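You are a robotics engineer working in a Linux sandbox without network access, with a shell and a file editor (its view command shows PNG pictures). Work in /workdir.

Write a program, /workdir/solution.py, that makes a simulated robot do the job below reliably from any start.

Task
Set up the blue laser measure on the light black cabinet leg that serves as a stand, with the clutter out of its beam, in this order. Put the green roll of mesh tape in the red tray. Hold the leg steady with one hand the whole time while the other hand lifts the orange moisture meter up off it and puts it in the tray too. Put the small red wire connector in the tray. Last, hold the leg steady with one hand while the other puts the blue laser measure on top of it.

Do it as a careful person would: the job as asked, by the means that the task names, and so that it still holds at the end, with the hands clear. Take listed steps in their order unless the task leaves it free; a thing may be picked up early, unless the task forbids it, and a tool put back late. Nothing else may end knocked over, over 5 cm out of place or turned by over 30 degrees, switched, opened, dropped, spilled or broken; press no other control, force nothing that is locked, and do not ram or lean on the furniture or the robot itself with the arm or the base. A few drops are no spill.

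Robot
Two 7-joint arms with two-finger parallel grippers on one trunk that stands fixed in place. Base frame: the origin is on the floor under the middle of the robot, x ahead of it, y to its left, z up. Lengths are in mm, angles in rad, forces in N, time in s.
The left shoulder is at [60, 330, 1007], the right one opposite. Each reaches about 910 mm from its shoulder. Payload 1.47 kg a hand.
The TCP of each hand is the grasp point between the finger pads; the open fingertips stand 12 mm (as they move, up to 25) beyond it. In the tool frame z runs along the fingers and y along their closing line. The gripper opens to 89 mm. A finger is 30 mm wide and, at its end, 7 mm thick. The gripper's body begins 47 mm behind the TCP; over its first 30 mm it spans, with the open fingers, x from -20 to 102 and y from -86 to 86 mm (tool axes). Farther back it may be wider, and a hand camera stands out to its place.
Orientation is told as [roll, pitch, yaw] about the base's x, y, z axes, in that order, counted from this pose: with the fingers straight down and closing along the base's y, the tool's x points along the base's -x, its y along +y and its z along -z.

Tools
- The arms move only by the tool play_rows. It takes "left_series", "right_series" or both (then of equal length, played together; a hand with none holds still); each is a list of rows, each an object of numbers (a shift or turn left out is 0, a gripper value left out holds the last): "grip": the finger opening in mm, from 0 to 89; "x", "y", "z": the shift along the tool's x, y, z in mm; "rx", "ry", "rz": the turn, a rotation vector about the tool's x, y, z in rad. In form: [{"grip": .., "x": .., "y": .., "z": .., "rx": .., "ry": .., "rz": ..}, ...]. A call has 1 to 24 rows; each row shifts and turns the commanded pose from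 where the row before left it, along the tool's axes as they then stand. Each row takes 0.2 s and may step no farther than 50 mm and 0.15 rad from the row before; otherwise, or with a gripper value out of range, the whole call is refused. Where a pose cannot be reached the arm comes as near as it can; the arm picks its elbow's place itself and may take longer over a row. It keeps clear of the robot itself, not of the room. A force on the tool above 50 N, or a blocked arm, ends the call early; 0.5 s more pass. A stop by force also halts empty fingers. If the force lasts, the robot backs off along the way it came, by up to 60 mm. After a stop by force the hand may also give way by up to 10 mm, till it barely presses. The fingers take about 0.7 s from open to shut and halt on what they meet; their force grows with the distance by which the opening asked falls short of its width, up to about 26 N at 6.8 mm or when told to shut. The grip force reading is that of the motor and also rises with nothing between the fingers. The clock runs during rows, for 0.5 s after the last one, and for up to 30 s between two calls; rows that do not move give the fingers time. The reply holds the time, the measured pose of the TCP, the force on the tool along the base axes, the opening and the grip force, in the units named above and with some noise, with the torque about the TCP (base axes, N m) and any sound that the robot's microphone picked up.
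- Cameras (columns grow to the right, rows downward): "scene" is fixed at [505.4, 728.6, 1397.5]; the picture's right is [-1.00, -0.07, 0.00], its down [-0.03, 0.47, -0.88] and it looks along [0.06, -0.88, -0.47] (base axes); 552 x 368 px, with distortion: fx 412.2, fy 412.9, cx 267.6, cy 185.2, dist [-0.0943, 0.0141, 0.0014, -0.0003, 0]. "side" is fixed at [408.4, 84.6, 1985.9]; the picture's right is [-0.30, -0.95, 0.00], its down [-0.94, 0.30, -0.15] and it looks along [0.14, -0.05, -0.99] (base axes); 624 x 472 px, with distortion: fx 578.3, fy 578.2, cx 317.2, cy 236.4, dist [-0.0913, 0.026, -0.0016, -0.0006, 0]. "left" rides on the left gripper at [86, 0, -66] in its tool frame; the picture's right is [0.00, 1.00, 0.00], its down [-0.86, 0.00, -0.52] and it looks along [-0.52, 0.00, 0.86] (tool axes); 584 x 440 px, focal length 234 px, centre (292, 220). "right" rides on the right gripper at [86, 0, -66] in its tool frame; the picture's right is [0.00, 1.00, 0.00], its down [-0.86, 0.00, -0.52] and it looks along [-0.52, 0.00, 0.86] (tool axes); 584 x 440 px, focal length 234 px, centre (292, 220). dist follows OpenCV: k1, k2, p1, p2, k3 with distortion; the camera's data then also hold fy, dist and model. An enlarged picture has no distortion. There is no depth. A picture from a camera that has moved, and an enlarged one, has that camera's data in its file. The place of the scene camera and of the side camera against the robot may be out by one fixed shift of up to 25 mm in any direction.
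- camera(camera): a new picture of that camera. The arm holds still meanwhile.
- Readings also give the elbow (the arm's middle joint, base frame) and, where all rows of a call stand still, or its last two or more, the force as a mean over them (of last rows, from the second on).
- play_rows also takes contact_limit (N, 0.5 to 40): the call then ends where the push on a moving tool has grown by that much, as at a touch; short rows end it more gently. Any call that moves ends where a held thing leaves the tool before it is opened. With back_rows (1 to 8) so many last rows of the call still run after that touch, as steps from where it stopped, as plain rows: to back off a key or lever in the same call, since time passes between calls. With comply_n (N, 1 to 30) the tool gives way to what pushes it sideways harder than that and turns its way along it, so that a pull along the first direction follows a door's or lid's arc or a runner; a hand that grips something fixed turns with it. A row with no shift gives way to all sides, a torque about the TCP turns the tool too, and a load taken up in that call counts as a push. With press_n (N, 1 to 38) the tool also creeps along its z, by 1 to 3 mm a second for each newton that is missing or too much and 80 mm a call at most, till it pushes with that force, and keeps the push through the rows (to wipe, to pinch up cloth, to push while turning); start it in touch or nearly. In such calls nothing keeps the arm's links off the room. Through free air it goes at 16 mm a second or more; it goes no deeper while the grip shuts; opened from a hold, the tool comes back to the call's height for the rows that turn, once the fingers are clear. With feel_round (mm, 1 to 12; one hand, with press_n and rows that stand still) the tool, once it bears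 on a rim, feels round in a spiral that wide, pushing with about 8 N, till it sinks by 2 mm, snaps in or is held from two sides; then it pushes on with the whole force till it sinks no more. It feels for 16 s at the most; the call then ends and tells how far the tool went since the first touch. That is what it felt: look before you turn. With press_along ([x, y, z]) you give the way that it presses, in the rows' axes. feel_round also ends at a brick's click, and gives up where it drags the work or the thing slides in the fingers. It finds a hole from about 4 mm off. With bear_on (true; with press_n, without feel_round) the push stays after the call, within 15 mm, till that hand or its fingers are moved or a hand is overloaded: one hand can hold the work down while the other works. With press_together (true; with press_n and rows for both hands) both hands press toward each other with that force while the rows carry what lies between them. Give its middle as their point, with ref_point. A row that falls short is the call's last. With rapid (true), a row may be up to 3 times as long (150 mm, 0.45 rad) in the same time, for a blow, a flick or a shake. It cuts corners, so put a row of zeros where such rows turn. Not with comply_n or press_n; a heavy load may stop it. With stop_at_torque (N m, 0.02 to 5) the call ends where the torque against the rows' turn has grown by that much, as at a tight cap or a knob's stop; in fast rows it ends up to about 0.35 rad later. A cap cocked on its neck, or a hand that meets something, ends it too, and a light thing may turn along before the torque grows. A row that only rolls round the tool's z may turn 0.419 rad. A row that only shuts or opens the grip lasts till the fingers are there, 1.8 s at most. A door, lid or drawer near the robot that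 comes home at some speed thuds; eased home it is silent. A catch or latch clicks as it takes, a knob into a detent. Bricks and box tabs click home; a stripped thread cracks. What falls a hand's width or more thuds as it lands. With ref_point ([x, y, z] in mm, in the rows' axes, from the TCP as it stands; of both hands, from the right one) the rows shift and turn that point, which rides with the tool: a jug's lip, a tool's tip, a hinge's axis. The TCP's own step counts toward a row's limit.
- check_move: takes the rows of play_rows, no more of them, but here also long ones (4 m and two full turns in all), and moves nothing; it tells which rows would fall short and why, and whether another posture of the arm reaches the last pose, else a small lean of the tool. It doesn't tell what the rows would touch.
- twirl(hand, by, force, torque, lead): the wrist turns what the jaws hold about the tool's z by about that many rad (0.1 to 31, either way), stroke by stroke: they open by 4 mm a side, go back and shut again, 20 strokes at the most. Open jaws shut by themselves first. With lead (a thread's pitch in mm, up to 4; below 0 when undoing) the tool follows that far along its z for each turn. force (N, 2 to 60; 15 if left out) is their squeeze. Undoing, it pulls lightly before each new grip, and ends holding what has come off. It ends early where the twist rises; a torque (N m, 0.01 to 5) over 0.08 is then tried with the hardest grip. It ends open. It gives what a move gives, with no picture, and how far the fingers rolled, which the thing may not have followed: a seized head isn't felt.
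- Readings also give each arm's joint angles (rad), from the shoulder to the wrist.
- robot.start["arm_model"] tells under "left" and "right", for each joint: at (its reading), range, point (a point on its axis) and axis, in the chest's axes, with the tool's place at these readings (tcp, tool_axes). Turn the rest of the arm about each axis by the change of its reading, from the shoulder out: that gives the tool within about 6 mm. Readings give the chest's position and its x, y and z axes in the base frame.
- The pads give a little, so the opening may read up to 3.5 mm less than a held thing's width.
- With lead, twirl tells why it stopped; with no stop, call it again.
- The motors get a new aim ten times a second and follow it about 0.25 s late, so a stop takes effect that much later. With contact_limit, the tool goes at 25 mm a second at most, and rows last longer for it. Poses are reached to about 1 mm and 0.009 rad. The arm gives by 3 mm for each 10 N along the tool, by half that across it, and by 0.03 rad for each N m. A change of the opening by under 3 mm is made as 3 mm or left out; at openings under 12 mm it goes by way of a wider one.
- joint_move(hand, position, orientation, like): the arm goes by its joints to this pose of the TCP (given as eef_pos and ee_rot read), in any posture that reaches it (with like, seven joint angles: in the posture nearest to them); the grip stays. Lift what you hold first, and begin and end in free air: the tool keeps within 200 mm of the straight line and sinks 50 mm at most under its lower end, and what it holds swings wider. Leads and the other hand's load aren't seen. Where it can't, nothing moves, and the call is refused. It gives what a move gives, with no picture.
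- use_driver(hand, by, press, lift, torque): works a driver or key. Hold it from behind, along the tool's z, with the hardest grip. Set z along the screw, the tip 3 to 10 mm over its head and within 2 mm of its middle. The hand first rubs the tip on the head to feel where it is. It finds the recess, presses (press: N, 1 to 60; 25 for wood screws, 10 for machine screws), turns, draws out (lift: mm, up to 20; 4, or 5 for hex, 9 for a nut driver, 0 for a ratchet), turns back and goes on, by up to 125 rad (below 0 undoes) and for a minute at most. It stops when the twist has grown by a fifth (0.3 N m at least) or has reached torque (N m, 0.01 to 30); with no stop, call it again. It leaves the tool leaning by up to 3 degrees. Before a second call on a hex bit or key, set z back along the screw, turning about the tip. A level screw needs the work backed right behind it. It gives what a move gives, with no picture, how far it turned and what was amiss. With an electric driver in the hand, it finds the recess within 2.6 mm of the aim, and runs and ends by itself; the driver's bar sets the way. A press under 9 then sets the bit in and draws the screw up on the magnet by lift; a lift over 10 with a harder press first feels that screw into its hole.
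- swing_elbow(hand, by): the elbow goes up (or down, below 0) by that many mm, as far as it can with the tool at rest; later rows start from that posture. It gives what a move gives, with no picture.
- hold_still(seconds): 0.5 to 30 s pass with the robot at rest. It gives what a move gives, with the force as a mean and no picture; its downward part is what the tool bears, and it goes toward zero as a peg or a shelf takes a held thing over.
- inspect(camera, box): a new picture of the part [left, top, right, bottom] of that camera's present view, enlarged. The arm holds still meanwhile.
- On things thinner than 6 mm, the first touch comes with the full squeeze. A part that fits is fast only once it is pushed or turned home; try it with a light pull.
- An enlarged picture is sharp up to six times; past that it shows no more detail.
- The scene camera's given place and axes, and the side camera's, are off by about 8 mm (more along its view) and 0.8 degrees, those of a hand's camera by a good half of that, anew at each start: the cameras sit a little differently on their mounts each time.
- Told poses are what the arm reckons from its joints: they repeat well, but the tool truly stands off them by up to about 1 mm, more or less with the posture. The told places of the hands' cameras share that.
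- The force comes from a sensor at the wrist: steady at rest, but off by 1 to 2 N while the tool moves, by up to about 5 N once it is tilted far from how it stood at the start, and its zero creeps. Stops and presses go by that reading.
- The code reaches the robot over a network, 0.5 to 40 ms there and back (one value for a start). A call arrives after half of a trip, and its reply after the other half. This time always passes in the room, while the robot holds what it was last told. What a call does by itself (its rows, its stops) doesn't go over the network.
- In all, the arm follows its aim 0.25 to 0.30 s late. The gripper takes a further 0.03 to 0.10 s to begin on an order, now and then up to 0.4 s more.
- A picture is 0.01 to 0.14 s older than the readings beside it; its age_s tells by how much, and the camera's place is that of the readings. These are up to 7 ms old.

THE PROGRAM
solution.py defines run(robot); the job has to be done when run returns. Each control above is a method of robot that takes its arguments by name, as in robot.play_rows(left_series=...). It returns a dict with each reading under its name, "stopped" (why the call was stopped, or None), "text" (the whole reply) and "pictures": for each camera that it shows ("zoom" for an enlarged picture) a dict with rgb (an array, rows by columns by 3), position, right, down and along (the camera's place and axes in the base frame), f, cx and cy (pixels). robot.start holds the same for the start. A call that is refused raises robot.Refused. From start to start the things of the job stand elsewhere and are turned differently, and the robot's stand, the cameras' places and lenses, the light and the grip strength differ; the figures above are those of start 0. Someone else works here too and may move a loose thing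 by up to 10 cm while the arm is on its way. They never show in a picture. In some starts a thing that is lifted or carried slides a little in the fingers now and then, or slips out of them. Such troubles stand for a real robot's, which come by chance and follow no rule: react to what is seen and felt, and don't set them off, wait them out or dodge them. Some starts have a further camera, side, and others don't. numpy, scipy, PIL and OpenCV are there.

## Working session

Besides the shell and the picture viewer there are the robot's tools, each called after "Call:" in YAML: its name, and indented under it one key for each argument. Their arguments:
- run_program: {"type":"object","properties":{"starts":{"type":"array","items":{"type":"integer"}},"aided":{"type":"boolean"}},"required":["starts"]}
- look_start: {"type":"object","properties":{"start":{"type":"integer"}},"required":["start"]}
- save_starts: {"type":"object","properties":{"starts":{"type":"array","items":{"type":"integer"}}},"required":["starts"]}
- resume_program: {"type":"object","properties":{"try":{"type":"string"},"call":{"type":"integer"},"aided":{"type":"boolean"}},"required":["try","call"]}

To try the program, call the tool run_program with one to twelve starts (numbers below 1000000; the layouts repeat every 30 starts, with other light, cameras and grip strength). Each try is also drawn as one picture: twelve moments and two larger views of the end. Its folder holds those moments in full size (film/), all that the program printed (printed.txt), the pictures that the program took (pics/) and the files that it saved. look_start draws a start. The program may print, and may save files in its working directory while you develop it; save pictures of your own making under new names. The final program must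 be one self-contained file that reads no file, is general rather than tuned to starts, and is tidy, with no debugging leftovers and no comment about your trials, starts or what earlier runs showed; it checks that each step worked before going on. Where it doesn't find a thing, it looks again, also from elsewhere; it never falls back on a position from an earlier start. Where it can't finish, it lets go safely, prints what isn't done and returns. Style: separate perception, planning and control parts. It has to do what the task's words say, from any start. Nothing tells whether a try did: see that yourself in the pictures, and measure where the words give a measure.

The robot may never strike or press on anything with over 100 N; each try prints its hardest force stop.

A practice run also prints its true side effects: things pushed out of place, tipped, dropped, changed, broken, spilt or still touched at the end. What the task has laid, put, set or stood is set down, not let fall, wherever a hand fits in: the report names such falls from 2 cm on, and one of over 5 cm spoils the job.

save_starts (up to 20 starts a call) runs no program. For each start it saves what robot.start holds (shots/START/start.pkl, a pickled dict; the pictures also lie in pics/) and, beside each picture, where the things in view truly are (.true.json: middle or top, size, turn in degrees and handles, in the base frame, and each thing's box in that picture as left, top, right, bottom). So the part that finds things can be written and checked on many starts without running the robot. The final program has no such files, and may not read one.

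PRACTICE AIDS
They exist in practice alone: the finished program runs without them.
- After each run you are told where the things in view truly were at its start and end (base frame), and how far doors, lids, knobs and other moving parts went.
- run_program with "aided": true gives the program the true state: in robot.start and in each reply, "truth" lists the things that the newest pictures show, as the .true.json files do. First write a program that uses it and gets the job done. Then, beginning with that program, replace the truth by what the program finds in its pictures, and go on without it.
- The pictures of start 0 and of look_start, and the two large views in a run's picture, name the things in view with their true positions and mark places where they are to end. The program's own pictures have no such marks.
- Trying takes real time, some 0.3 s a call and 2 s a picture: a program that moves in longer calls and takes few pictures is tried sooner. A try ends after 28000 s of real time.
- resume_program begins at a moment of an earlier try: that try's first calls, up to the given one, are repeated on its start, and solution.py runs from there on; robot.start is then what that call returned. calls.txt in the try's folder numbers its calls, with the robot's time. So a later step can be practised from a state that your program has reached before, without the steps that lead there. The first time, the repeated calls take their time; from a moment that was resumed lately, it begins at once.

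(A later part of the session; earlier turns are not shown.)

Call:
run_program:
  starts: [229,230,231,232,233,234,235,236,238,239,240,241]

```text
start 229: the program ran to its end; ended at 274 s after 163 calls; force stops 0; side effects: none; picture: runs/050_start229/film.png
truly, at the start (base frame, mm): mesh tape middle [648.0, -368.0, 915.0], turned 110.0 degrees; punch list tray top [506.0, -146.0, 894.0], turned -47.0 degrees; cabinet leg middle [621.0, 86.0, 940.0], turned -135.0 degrees; moisture meter middle [616.0, 81.0, 1004.0], turned -135.0 degrees; wire connector middle [711.0, 60.0, 903.0], turned -158.0 degrees; laser measure middle [820.0, 376.0, 905.0], turned 161.0 degrees; moisture meter power switch middle [656.0, 122.0, 1025.0], turned to -0.0 degrees (shut 0.0, open 50.0); punch list tray middle [506.0, -146.0, 920.0], turned -47.0 degrees
truly, at the end (base frame, mm): mesh tape middle [532.0, -183.0, 919.0], turned 108.0 degrees; cabinet leg middle [624.0, 161.0, 940.0], turned -135.0 degrees; moisture meter middle [453.0, -91.0, 908.0], turned -138.0 degrees; wire connector middle [532.0, -189.0, 907.0], turned 174.0 degrees; laser measure middle [624.0, 162.0, 1005.0], turned 100.0 degrees
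truly, parts that move: moisture meter power switch turns from 0 (shut) to 50 (open) degrees: -0 at the start, -0 to -0 on the way, -0 at the end; laser measure measure key slides from 0 (shut) to 4 (open) mm: -0 at the start, -0 to -0 on the way, -0 at the end; laser measure power switch turns from 0 (shut) to 50 (open) degrees: 0 at the start, 0 to 0 on the way, -0 at the end
All four steps are done.

start 230: the program ran to its end; ended at 383 s after 206 calls; force stops 0; side effects: none; picture: runs/050_start230/film.png
truly, at the start (base frame, mm): mesh tape middle [666.0, -484.0, 915.0], turned -179.0 degrees; punch list tray top [461.0, -236.0, 894.0], turned 124.0 degrees; cabinet leg middle [613.0, -47.0, 940.0], turned -135.0 degrees; moisture meter middle [608.0, -53.0, 1004.0], turned -135.0 degrees; wire connector middle [656.0, -167.0, 903.0], turned -37.0 degrees; laser measure middle [924.0, 193.0, 905.0], turned 77.0 degrees; punch list tray middle [461.0, -236.0, 920.0], turned 124.0 degrees; moisture meter power switch middle [649.0, -12.0, 1025.0], turned to -0.0 degrees (shut 0.0, open 50.0)
truly, at the end (base frame, mm): mesh tape middle [440.0, -197.0, 919.0], turned -123.0 degrees; punch list tray top [461.0, -236.0, 894.0], turned 124.0 degrees; cabinet leg middle [613.0, -48.0, 940.0], turned -135.0 degrees; moisture meter middle [495.0, -301.0, 908.0], turned -146.0 degrees; wire connector middle [439.0, -197.0, 907.0], turned -16.0 degrees; laser measure middle [615.0, -49.0, 1005.0], turned 60.0 degrees; punch list tray middle [461.0, -236.0, 920.0], turned 124.0 degrees; moisture meter power switch middle [543.0, -269.0, 929.0], turned to -0.0 degrees (shut 0.0, open 50.0)
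truly, parts that move: moisture meter power switch turns from 0 (shut) to 50 (open) degrees: -0 at the start, -0 to -0 on the way, -0 at the end; laser measure power switch turns from 0 (shut) to 50 (open) degrees: 0 at the start, 0 to 0 on the way, -0 at the end; laser measure measure key slides from 0 (shut) to 4 (open) mm: -0 at the start, -0 to -0 on the way, -0 at the end
Trying again to put the laser measure on the cabinet leg: the laser measure is not where it was
All four steps are done.

start 231: the program ran to its end; ended at 265 s after 167 calls; force stops 0; side effects: none; picture: runs/050_start231/film.png
truly, at the start (base frame, mm): mesh tape middle [621.0, -366.0, 915.0], turned 113.0 degrees; punch list tray top [428.0, -145.0, 894.0], turned -45.0 degrees; cabinet leg middle [605.0, 32.0, 940.0], turned -135.0 degrees; moisture meter middle [599.0, 27.0, 1004.0], turned -135.0 degrees; wire connector middle [544.0, -59.0, 903.0], turned 47.0 degrees; laser measure middle [625.0, 140.0, 905.0], turned 137.0 degrees; moisture meter power switch middle [640.0, 67.0, 1025.0], turned to -0.0 degrees (shut 0.0, open 50.0); punch list tray middle [428.0, -145.0, 920.0], turned -45.0 degrees; laser measure measure key middle [637.0, 129.0, 924.0], slid to -0.0 (shut 0.0, open 4.0); laser measure power switch middle [661.0, 107.0, 927.0], turned to 0.0 degrees (shut 0.0, open 50.0)
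truly, at the end (base frame, mm): mesh tape middle [399.0, -109.0, 919.0], turned 125.0 degrees; punch list tray top [428.0, -145.0, 894.0], turned -45.0 degrees; cabinet leg middle [605.0, 32.0, 940.0], turned -134.0 degrees; moisture meter middle [478.0, -198.0, 908.0], turned -135.0 degrees; wire connector middle [401.0, -110.0, 907.0], turned 42.0 degrees; laser measure middle [604.0, 32.0, 1005.0], turned -160.0 degrees
truly, parts that move: moisture meter power switch turns from 0 (shut) to 50 (open) degrees: -0 at the start, -0 to -0 on the way, -0 at the end; laser measure measure key slides from 0 (shut) to 4 (open) mm: -0 at the start, -0 to -0 on the way, -0 at the end; laser measure power switch turns from 0 (shut) to 50 (open) degrees: 0 at the start, 0 to 0 on the way, -0 at the end
All four steps are done.

start 232: the program ran to its end; ended at 273 s after 154 calls; force stops 0; side effects: none; picture: runs/050_start232/film.png
truly, at the start (base frame, mm): mesh tape middle [741.0, -259.0, 915.0], turned -58.0 degrees; punch list tray top [525.0, -2.0, 894.0], turned 36.0 degrees; cabinet leg middle [740.0, 108.0, 940.0], turned -135.0 degrees; moisture meter middle [735.0, 103.0, 1004.0], turned -135.0 degrees; wire connector middle [852.0, 161.0, 903.0], turned -164.0 degrees; laser measure middle [794.0, 323.0, 905.0], turned -48.0 degrees; punch list tray middle [525.0, -2.0, 920.0], turned 36.0 degrees
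truly, at the end (base frame, mm): mesh tape middle [492.0, -34.0, 919.0], turned -25.0 degrees; cabinet leg middle [742.0, 111.0, 940.0], turned -151.0 degrees; moisture meter middle [579.0, 45.0, 908.0], turned 126.0 degrees; wire connector middle [496.0, -40.0, 907.0], turned -178.0 degrees; laser measure middle [741.0, 109.0, 1005.0], turned -10.0 degrees
truly, parts that move: moisture meter power switch turns from 0 (shut) to 50 (open) degrees: -0 at the start, -0 to -0 on the way, -0 at the end; laser measure measure key slides from 0 (shut) to 4 (open) mm: -0 at the start, -0 to -0 on the way, -0 at the end; laser measure power switch turns from 0 (shut) to 50 (open) degrees: 0 at the start, 0 to 0 on the way, -0 at the end
All four steps are done.

start 233: the program ran to its end; ended at 348 s after 191 calls; force stops 0; side effects: none; picture: runs/050_start233/film.png
truly, at the start (base frame, mm): mesh tape middle [740.0, -213.0, 915.0], turned -103.0 degrees; punch list tray top [551.0, 15.0, 894.0], turned -45.0 degrees; cabinet leg middle [728.0, 192.0, 940.0], turned -135.0 degrees; moisture meter middle [722.0, 186.0, 1004.0], turned -135.0 degrees; wire connector middle [658.0, 91.0, 903.0], turned 9.0 degrees; laser measure middle [795.0, 346.0, 905.0], turned 139.0 degrees; punch list tray middle [551.0, 15.0, 920.0], turned -45.0 degrees
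truly, at the end (base frame, mm): mesh tape middle [587.0, -14.0, 919.0], turned -5.0 degrees; punch list tray top [551.0, 15.0, 894.0], turned -45.0 degrees; cabinet leg middle [729.0, 192.0, 940.0], turned -136.0 degrees; moisture meter middle [503.0, 59.0, 908.0], turned -134.0 degrees; wire connector middle [588.0, -11.0, 907.0], turned 35.0 degrees; laser measure middle [730.0, 190.0, 1005.0], turned -150.0 degrees
truly, parts that move: moisture meter power switch turns from 0 (shut) to 50 (open) degrees: -0 at the start, -0 to -0 on the way, -0 at the end; laser measure measure key slides from 0 (shut) to 4 (open) mm: -0 at the start, -0 to -0 on the way, -0 at the end; laser measure power switch turns from 0 (shut) to 50 (open) degrees: 0 at the start, 0 to 0 on the way, -0 at the end
All four steps are done.

start 234: the program ran to its end; ended at 319 s after 182 calls; force stops 0; side effects: none; picture: runs/050_start234/film.png
truly, at the start (base frame, mm): mesh tape middle [722.0, -398.0, 915.0], turned 161.0 degrees; punch list tray top [438.0, -154.0, 894.0], turned 144.0 degrees; cabinet leg middle [675.0, -39.0, 940.0], turned -135.0 degrees; moisture meter middle [670.0, -44.0, 1004.0], turned -135.0 degrees; wire connector middle [742.0, 3.0, 903.0], turned -53.0 degrees; laser measure middle [904.0, 92.0, 905.0], turned 52.0 degrees; punch list tray middle [438.0, -154.0, 920.0], turned 144.0 degrees; moisture meter power switch middle [711.0, -3.0, 1025.0], turned to -0.0 degrees (shut 0.0, open 50.0)
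truly, at the end (base frame, mm): mesh tape middle [404.0, -123.0, 919.0], turned -104.0 degrees; cabinet leg middle [677.0, -39.0, 940.0], turned -135.0 degrees; moisture meter middle [500.0, -199.0, 908.0], turned -134.0 degrees; laser measure middle [677.0, -39.0, 1005.0], turned 9.0 degrees
truly, parts that move: moisture meter power switch turns from 0 (shut) to 50 (open) degrees: -0 at the start, -0 to -0 on the way, -0 at the end; laser measure power switch turns from 0 (shut) to 50 (open) degrees: 0 at the start, 0 to 0 on the way, -0 at the end; laser measure measure key slides from 0 (shut) to 4 (open) mm: -0 at the start, -0 to -0 on the way, -0 at the end
All four steps are done.

start 235: the program ran to its end; ended at 487 s after 290 calls; force stops 0; side effects: none; picture: runs/050_start235/film.png
truly, at the start (base frame, mm): mesh tape middle [952.0, -179.0, 915.0], turned 104.0 degrees; punch list tray top [703.0, -160.0, 894.0], turned 168.0 degrees; cabinet leg middle [756.0, 100.0, 940.0], turned -90.0 degrees; moisture meter middle [756.0, 93.0, 1004.0], turned -90.0 degrees; wire connector middle [624.0, 205.0, 903.0], turned 45.0 degrees; laser measure middle [888.0, 290.0, 905.0], turned -101.0 degrees
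truly, at the end (base frame, mm): mesh tape middle [660.0, -147.0, 919.0], turned 174.0 degrees; cabinet leg middle [760.0, 102.0, 940.0], turned -103.0 degrees; moisture meter middle [782.0, -177.0, 908.0], turned -110.0 degrees; wire connector middle [659.0, -148.0, 907.0], turned 33.0 degrees; laser measure middle [757.0, 100.0, 1005.0], turned 100.0 degrees
truly, parts that move: moisture meter power switch turns from 0 (shut) to 50 (open) degrees: -0 at the start, -0 to -0 on the way, -0 at the end; laser measure measure key slides from 0 (shut) to 4 (open) mm: -0 at the start, -0 to -0 on the way, -0 at the end; laser measure power switch turns from 0 (shut) to 50 (open) degrees: 0 at the start, 0 to 0 on the way, -0 at the end
All four steps are done.

start 236: the program ran to its end; ended at 269 s after 156 calls; force stops 0; side effects: none; picture: runs/050_start236/film.png
truly, at the start (base frame, mm): mesh tape middle [720.0, -263.0, 915.0], turned -40.0 degrees; punch list tray top [508.0, -74.0, 894.0], turned 140.0 degrees; cabinet leg middle [741.0, 37.0, 940.0], turned -135.0 degrees; moisture meter middle [736.0, 31.0, 1004.0], turned -135.0 degrees; wire connector middle [814.0, 97.0, 903.0], turned 75.0 degrees; laser measure middle [921.0, 194.0, 905.0], turned -31.0 degrees; punch list tray middle [508.0, -74.0, 920.0], turned 140.0 degrees
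truly, at the end (base frame, mm): mesh tape middle [476.0, -42.0, 919.0], turned -25.0 degrees; punch list tray top [508.0, -74.0, 894.0], turned 140.0 degrees; cabinet leg middle [741.0, 37.0, 940.0], turned -136.0 degrees; moisture meter middle [564.0, -129.0, 908.0], turned -139.0 degrees; wire connector middle [473.0, -32.0, 900.0], turned 2.0 degrees; laser measure middle [742.0, 37.0, 1005.0], turned 0.0 degrees
truly, parts that move: moisture meter power switch turns from 0 (shut) to 50 (open) degrees: -0 at the start, -0 to -0 on the way, -0 at the end; laser measure power switch turns from 0 (shut) to 50 (open) degrees: 0 at the start, 0 to 0 on the way, -0 at the end; laser measure measure key slides from 0 (shut) to 4 (open) mm: -0 at the start, -0 to -0 on the way, -0 at the end
All four steps are done.

start 238: the program ran to its end; ended at 463 s after 237 calls; force stops 0; side effects: none; picture: runs/050_start238/film.png
truly, at the start (base frame, mm): mesh tape middle [597.0, 155.0, 915.0], turned 177.0 degrees; punch list tray top [372.0, 200.0, 894.0], turned 0.0 degrees; cabinet leg middle [372.0, 450.0, 940.0], turned -90.0 degrees; moisture meter middle [372.0, 442.0, 1004.0], turned -90.0 degrees; wire connector middle [415.0, 328.0, 903.0], turned -48.0 degrees; laser measure middle [501.0, 691.0, 905.0], turned 163.0 degrees; moisture meter power switch middle [372.0, 500.0, 1025.0], turned to -0.0 degrees (shut 0.0, open 50.0); laser measure measure key middle [517.0, 686.0, 924.0], slid to -0.0 (shut 0.0, open 4.0); laser measure power switch middle [547.0, 677.0, 927.0], turned to 0.0 degrees (shut 0.0, open 50.0); punch list tray middle [372.0, 200.0, 920.0], turned 0.0 degrees; green cord middle [653.0, 444.0, 894.0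]
truly, at the end (base frame, mm): mesh tape middle [328.0, 206.0, 919.0], turned -114.0 degrees; cabinet leg middle [372.0, 450.0, 940.0], turned -90.0 degrees; moisture meter middle [445.0, 198.0, 908.0], turned -90.0 degrees; wire connector middle [328.0, 206.0, 907.0], turned -7.0 degrees; laser measure middle [373.0, 450.0, 1005.0], turned -120.0 degrees; laser measure measure key middle [381.0, 464.0, 1024.0], slid to -0.0 (shut 0.0, open 4.0); laser measure power switch middle [398.0, 491.0, 1027.0], turned to -0.0 degrees (shut 0.0, open 50.0); moisture meter power switch middle [445.0, 256.0, 929.0], turned to -0.0 degrees (shut 0.0, open 50.0); punch list tray middle [372.0, 200.0, 920.0], turned 0.0 degrees
truly, parts that move: moisture meter power switch turns from 0 (shut) to 50 (open) degrees: -0 at the start, -0 to -0 on the way, -0 at the end; laser measure measure key slides from 0 (shut) to 4 (open) mm: -0 at the start, -0 to -0 on the way, -0 at the end; laser measure power switch turns from 0 (shut) to 50 (open) degrees: 0 at the start, 0 to 0 on the way, -0 at the end
All four steps are done.

start 239: the program ran to its end; ended at 349 s after 188 calls; force stops 0; side effects: none; picture: runs/050_start239/film.png
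truly, at the start (base frame, mm): mesh tape middle [690.0, -284.0, 915.0], turned 79.0 degrees; punch list tray top [451.0, 16.0, 894.0], turned 47.0 degrees; cabinet leg middle [624.0, 154.0, 940.0], turned -135.0 degrees; moisture meter middle [619.0, 148.0, 1004.0], turned -135.0 degrees; wire connector middle [694.0, 210.0, 903.0], turned 88.0 degrees; laser measure middle [771.0, 248.0, 905.0], turned -65.0 degrees; punch list tray middle [451.0, 16.0, 920.0], turned 47.0 degrees; moisture meter power switch middle [660.0, 189.0, 1025.0], turned to -0.0 degrees (shut 0.0, open 50.0)
truly, at the end (base frame, mm): mesh tape middle [423.0, -21.0, 919.0], turned 136.0 degrees; punch list tray top [451.0, 16.0, 894.0], turned 47.0 degrees; cabinet leg middle [652.0, 244.0, 940.0], turned -135.0 degrees; moisture meter middle [502.0, 72.0, 908.0], turned 144.0 degrees; wire connector middle [424.0, -21.0, 907.0], turned 95.0 degrees; laser measure middle [651.0, 244.0, 1005.0], turned -100.0 degrees
truly, parts that move: moisture meter power switch turns from 0 (shut) to 50 (open) degrees: -0 at the start, -0 to -0 on the way, -0 at the end; laser measure measure key slides from 0 (shut) to 4 (open) mm: -0 at the start, -0 to -0 on the way, -0 at the end; laser measure power switch turns from 0 (shut) to 50 (open) degrees: 0 at the start, 0 to 0 on the way, -0 at the end
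All four steps are done.

start 240: the program ran to its end; ended at 369 s after 190 calls; force stops 0; side effects: none; picture: runs/050_start240/film.png
truly, at the start (base frame, mm): mesh tape middle [691.0, -322.0, 915.0], turned -83.0 degrees; punch list tray top [529.0, -105.0, 894.0], turned -45.0 degrees; cabinet leg middle [706.0, 72.0, 940.0], turned -135.0 degrees; moisture meter middle [700.0, 67.0, 1004.0], turned -135.0 degrees; wire connector middle [601.0, 47.0, 903.0], turned 110.0 degrees; laser measure middle [735.0, 214.0, 905.0], turned -9.0 degrees; punch list tray middle [529.0, -105.0, 920.0], turned -45.0 degrees; moisture meter power switch middle [741.0, 108.0, 1025.0], turned to -0.0 degrees (shut 0.0, open 50.0); laser measure power switch middle [688.0, 222.0, 927.0], turned to 0.0 degrees (shut 0.0, open 50.0)
truly, at the end (base frame, mm): mesh tape middle [555.0, -139.0, 919.0], turned -83.0 degrees; cabinet leg middle [707.0, 73.0, 940.0], turned -135.0 degrees; moisture meter middle [472.0, -47.0, 908.0], turned -127.0 degrees; wire connector middle [563.0, -137.0, 907.0], turned 105.0 degrees; laser measure middle [708.0, 72.0, 1005.0], turned 0.0 degrees
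truly, parts that move: moisture meter power switch turns from 0 (shut) to 50 (open) degrees: -0 at the start, -0 to -0 on the way, -0 at the end; laser measure power switch turns from 0 (shut) to 50 (open) degrees: 0 at the start, 0 to 0 on the way, -0 at the end; laser measure measure key slides from 0 (shut) to 4 (open) mm: -0 at the start, -0 to -0 on the way, -0 at the end
All four steps are done.

start 241: the program ran to its end; ended at 324 s after 182 calls; force stops 0; side effects: none; picture: runs/050_start241/film.png
truly, at the start (base frame, mm): mesh tape middle [634.0, -329.0, 915.0], turned -119.0 degrees; punch list tray top [436.0, -82.0, 894.0], turned -45.0 degrees; cabinet leg middle [612.0, 95.0, 940.0], turned -135.0 degrees; moisture meter middle [607.0, 90.0, 1004.0], turned -135.0 degrees; wire connector middle [593.0, 20.0, 903.0], turned 94.0 degrees; laser measure middle [918.0, 336.0, 905.0], turned 121.0 degrees; punch list tray middle [436.0, -82.0, 920.0], turned -45.0 degrees; moisture meter power switch middle [648.0, 130.0, 1025.0], turned to -0.0 degrees (shut 0.0, open 50.0)
truly, at the end (base frame, mm): mesh tape middle [405.0, -49.0, 919.0], turned -73.0 degrees; punch list tray top [436.0, -82.0, 894.0], turned -45.0 degrees; cabinet leg middle [612.0, 94.0, 940.0], turned -134.0 degrees; moisture meter middle [482.0, -138.0, 908.0], turned -135.0 degrees; wire connector middle [403.0, -50.0, 907.0], turned 96.0 degrees; laser measure middle [613.0, 94.0, 1005.0], turned -160.0 degrees
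truly, parts that move: moisture meter power switch turns from 0 (shut) to 50 (open) degrees: -0 at the start, -0 to -0 on the way, -0 at the end; laser measure measure key slides from 0 (shut) to 4 (open) mm: -0 at the start, -0 to -0 on the way, -0 at the end; laser measure power switch turns from 0 (shut) to 50 (open) degrees: 0 at the start, 0 to 0 on the way, -0 at the end
All four steps are done.
```

```bash
cd /workdir && ls runs/050_start234/pics | grep png | tail -45 | tr '\n' ' '; echo; ls runs/050_start229/pics | grep png | tr '\n' ' '; echo;  ls runs/050_start239/pics | grep png | tr '\n' ' '; cmp solution.py final_v5.py && echo same
```

```text
068_left.png 071_left.png 073_left.png 075_left.png 080_right.png 082_right.png 085_right.png 089_right.png 090_right.png 093_right.png 095_right.png 103_right.png 109_left.png 112_scene.png 113_side.png 116_left.png 118_left.png 121_left.png 124_left.png 126_left.png 128_left.png 131_left.png 136_left.png 141_scene.png 142_side.png 147_left.png 149_left.png 151_left.png 153_left.png 162_left.png 164_scene.png 165_side.png 168_right.png 170_right.png 172_right.png 175_right.png 180_left.png 182_left.png 184_left.png 188_left.png 190_left.png 192_left.png 194_left.png 199_left.png 206_right.png 
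000_left.png 000_right.png 000_scene.png 000_side.png 005_scene.png 006_side.png 008_left.png 010_left.png 015_right.png 018_right.png 023_scene.png 024_side.png 029_right.png 032_right.png 034_right.png 038_right.png 040_right.png 043_right.png 045_right.png 053_right.png 059_scene.png 060_side.png 064_left.png 067_left.png 069_left.png 071_left.png 077_right.png 080_right.png 082_right.png 087_right.png 088_right.png 090_right.png 092_right.png 099_right.png 105_left.png 109_scene.png 110_side.png 114_left.png 116_left.png 118_left.png 122_left.png 124_left.png 126_left.png 128_left.png 135_left.png 140_scene.png 141_side.png 143_left.png 149_right.png 151_right.png 153_right.png 155_right.png 160_left.png 162_left.png 164_left.png 167_left.png 170_left.png 172_left.png 174_left.png 180_left.png 186_right.png 
000_left.png 000_right.png 000_scene.png 000_side.png 005_scene.png 006_side.png 008_left.png 010_left.png 015_right.png 018_right.png 023_scene.png 024_side.png 029_right.png 032_right.png 034_right.png 040_right.png 043_right.png 045_right.png 048_right.png 055_right.png 060_scene.png 061_side.png 065_left.png 067_left.png 070_left.png 076_right.png 078_right.png 080_right.png 085_right.png 086_right.png 088_right.png 091_right.png 098_right.png 105_left.png 108_scene.png 109_side.png 112_left.png 114_left.png 117_left.png 120_left.png 122_left.png 124_left.png 127_left.png 132_left.png 136_scene.png 137_side.png 141_left.png 143_left.png 145_left.png 147_left.png 151_left.png 153_left.png 155_left.png 157_left.png 166_left.png 168_scene.png 169_side.png 173_right.png 176_right.png 178_right.png 180_right.png 185_left.png 188_left.png 190_left.png 193_left.png 195_left.png 197_left.png 199_left.png 206_left.png 212_right.png same
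```

View /workdir/runs/050_start234/film.png

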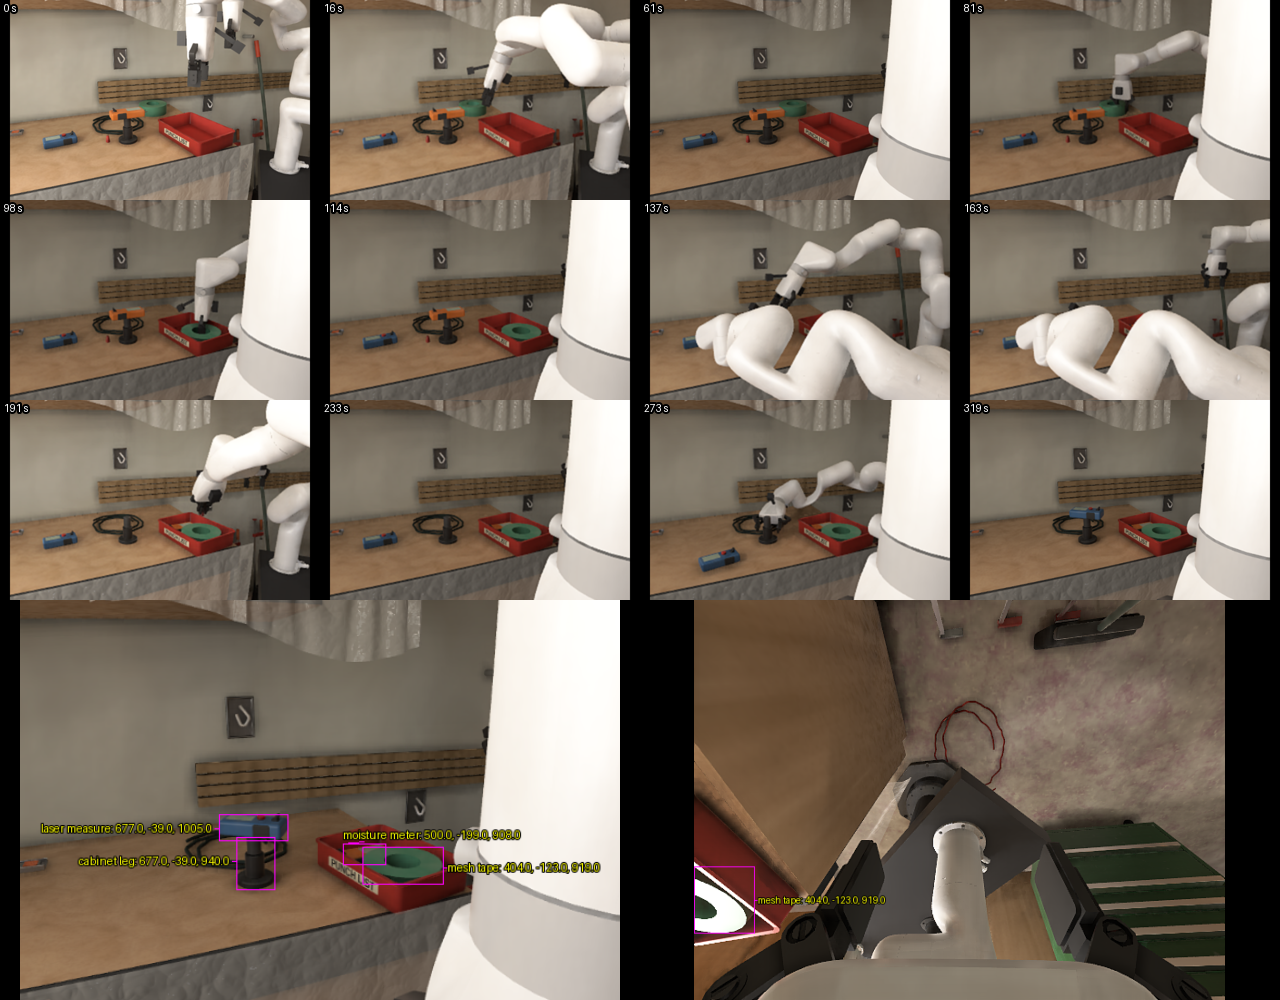

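View /workdir/runs/050_start229/film.png

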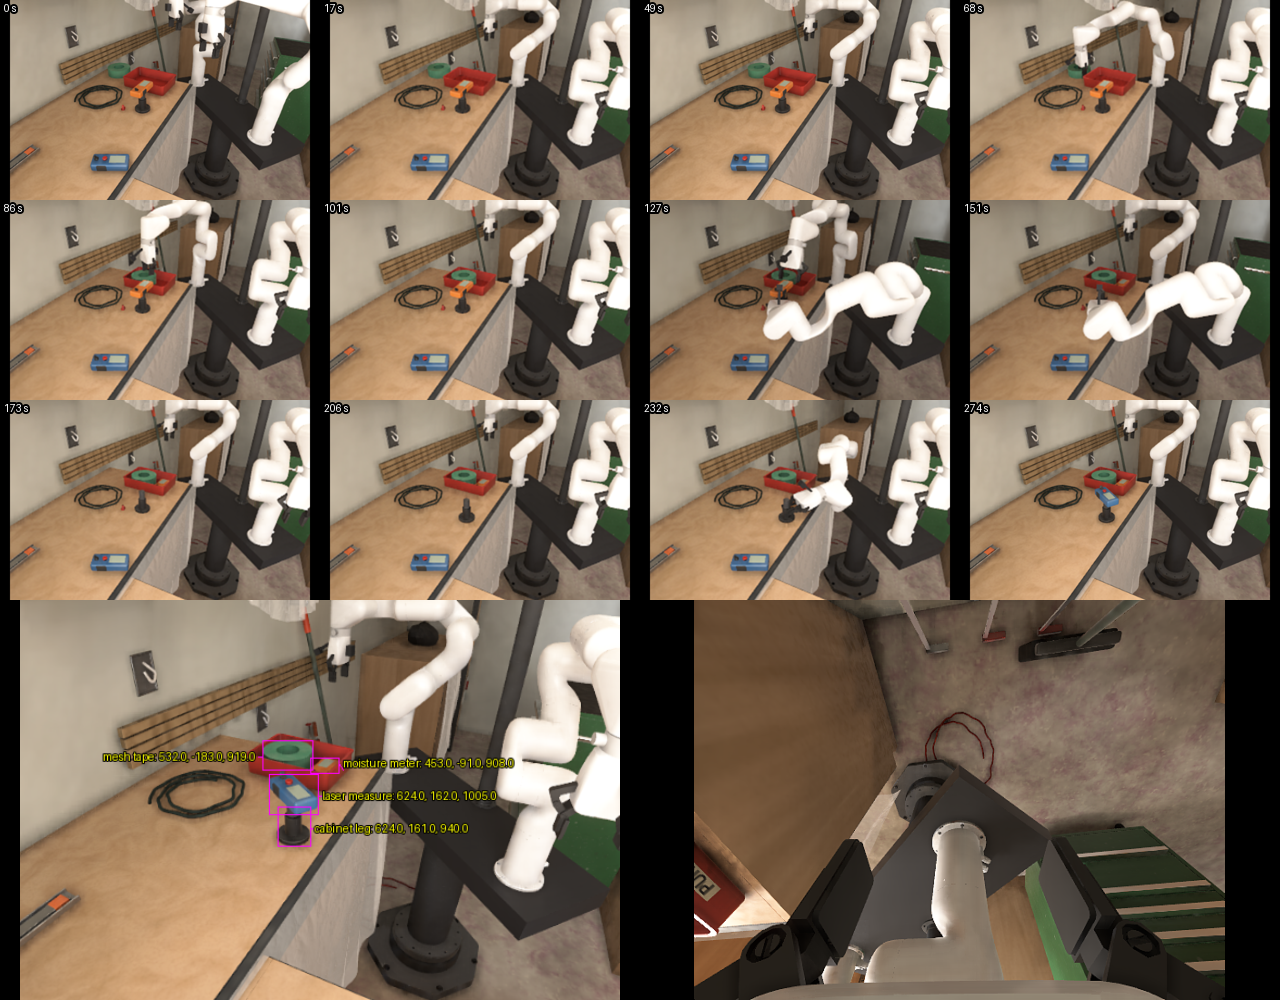

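View /workdir/runs/050_start239/film.png

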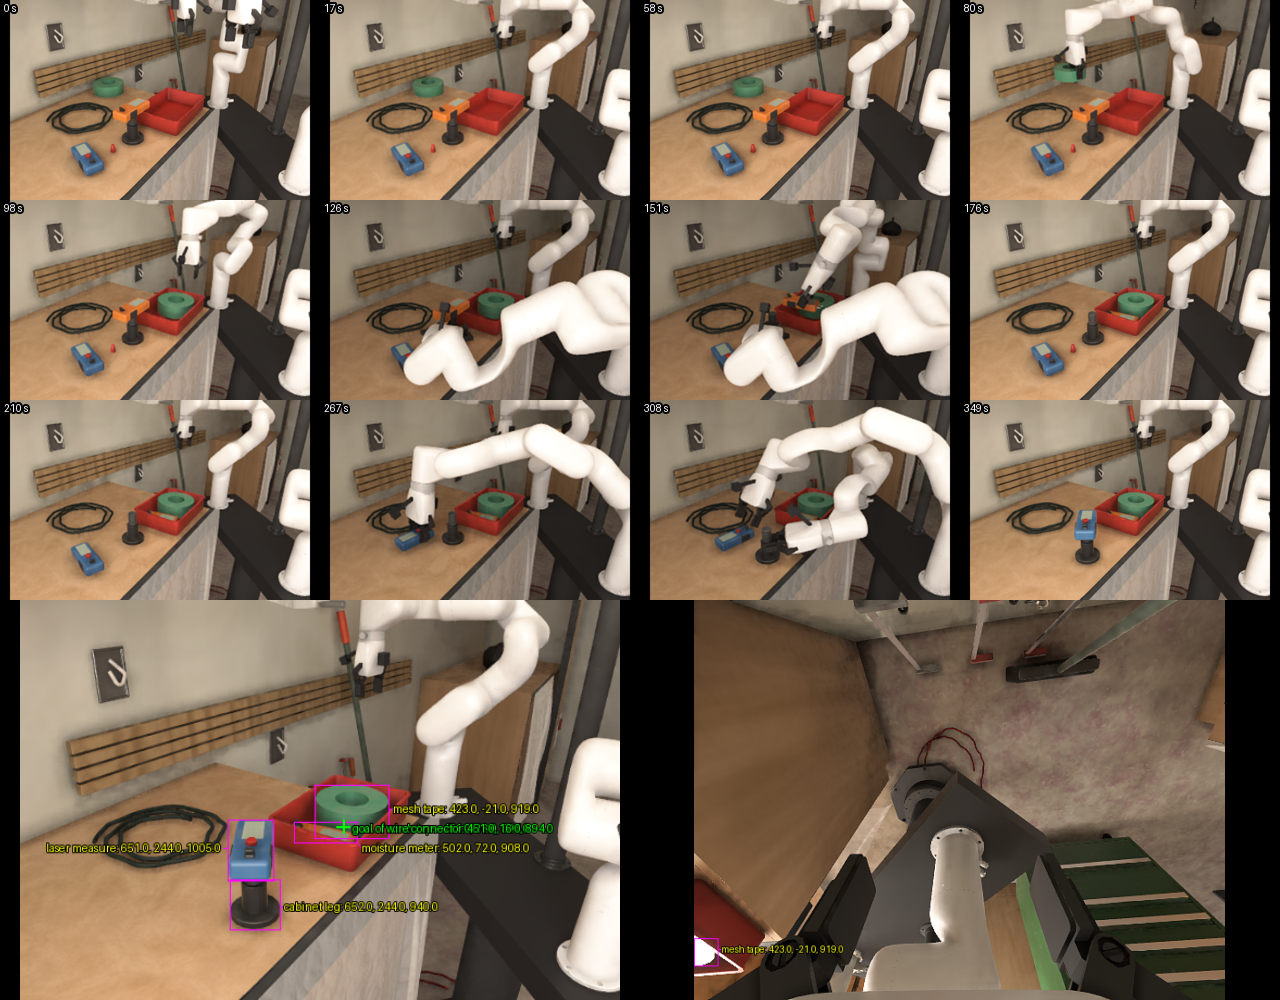

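```bash
cd /workdir && python - <<'E'
import cv2, numpy as np
def im(run,n):
    import glob
    f=glob.glob(f'runs/050_start{run}/pics/{n:03d}_*.png')[0]; i=cv2.resize(cv2.imread(f),(480,360))
    cv2.putText(i,f'{run} {f.split("/")[-1]}',(5,18),0,0.6,(0,255,255),2); return i
rows=[[im(234,n) for n in (126,131,136,142)],[im(229,n) for n in (114,116,118,122)],[im(229,n) for n in (124,126,135,141)],[im(239,n) for n in (155,157,166,169)]]
cv2.imwrite('/tmp/v.png',np.vstack([np.hstack(r) for r in rows]))
E
```

```text
(no output)
```

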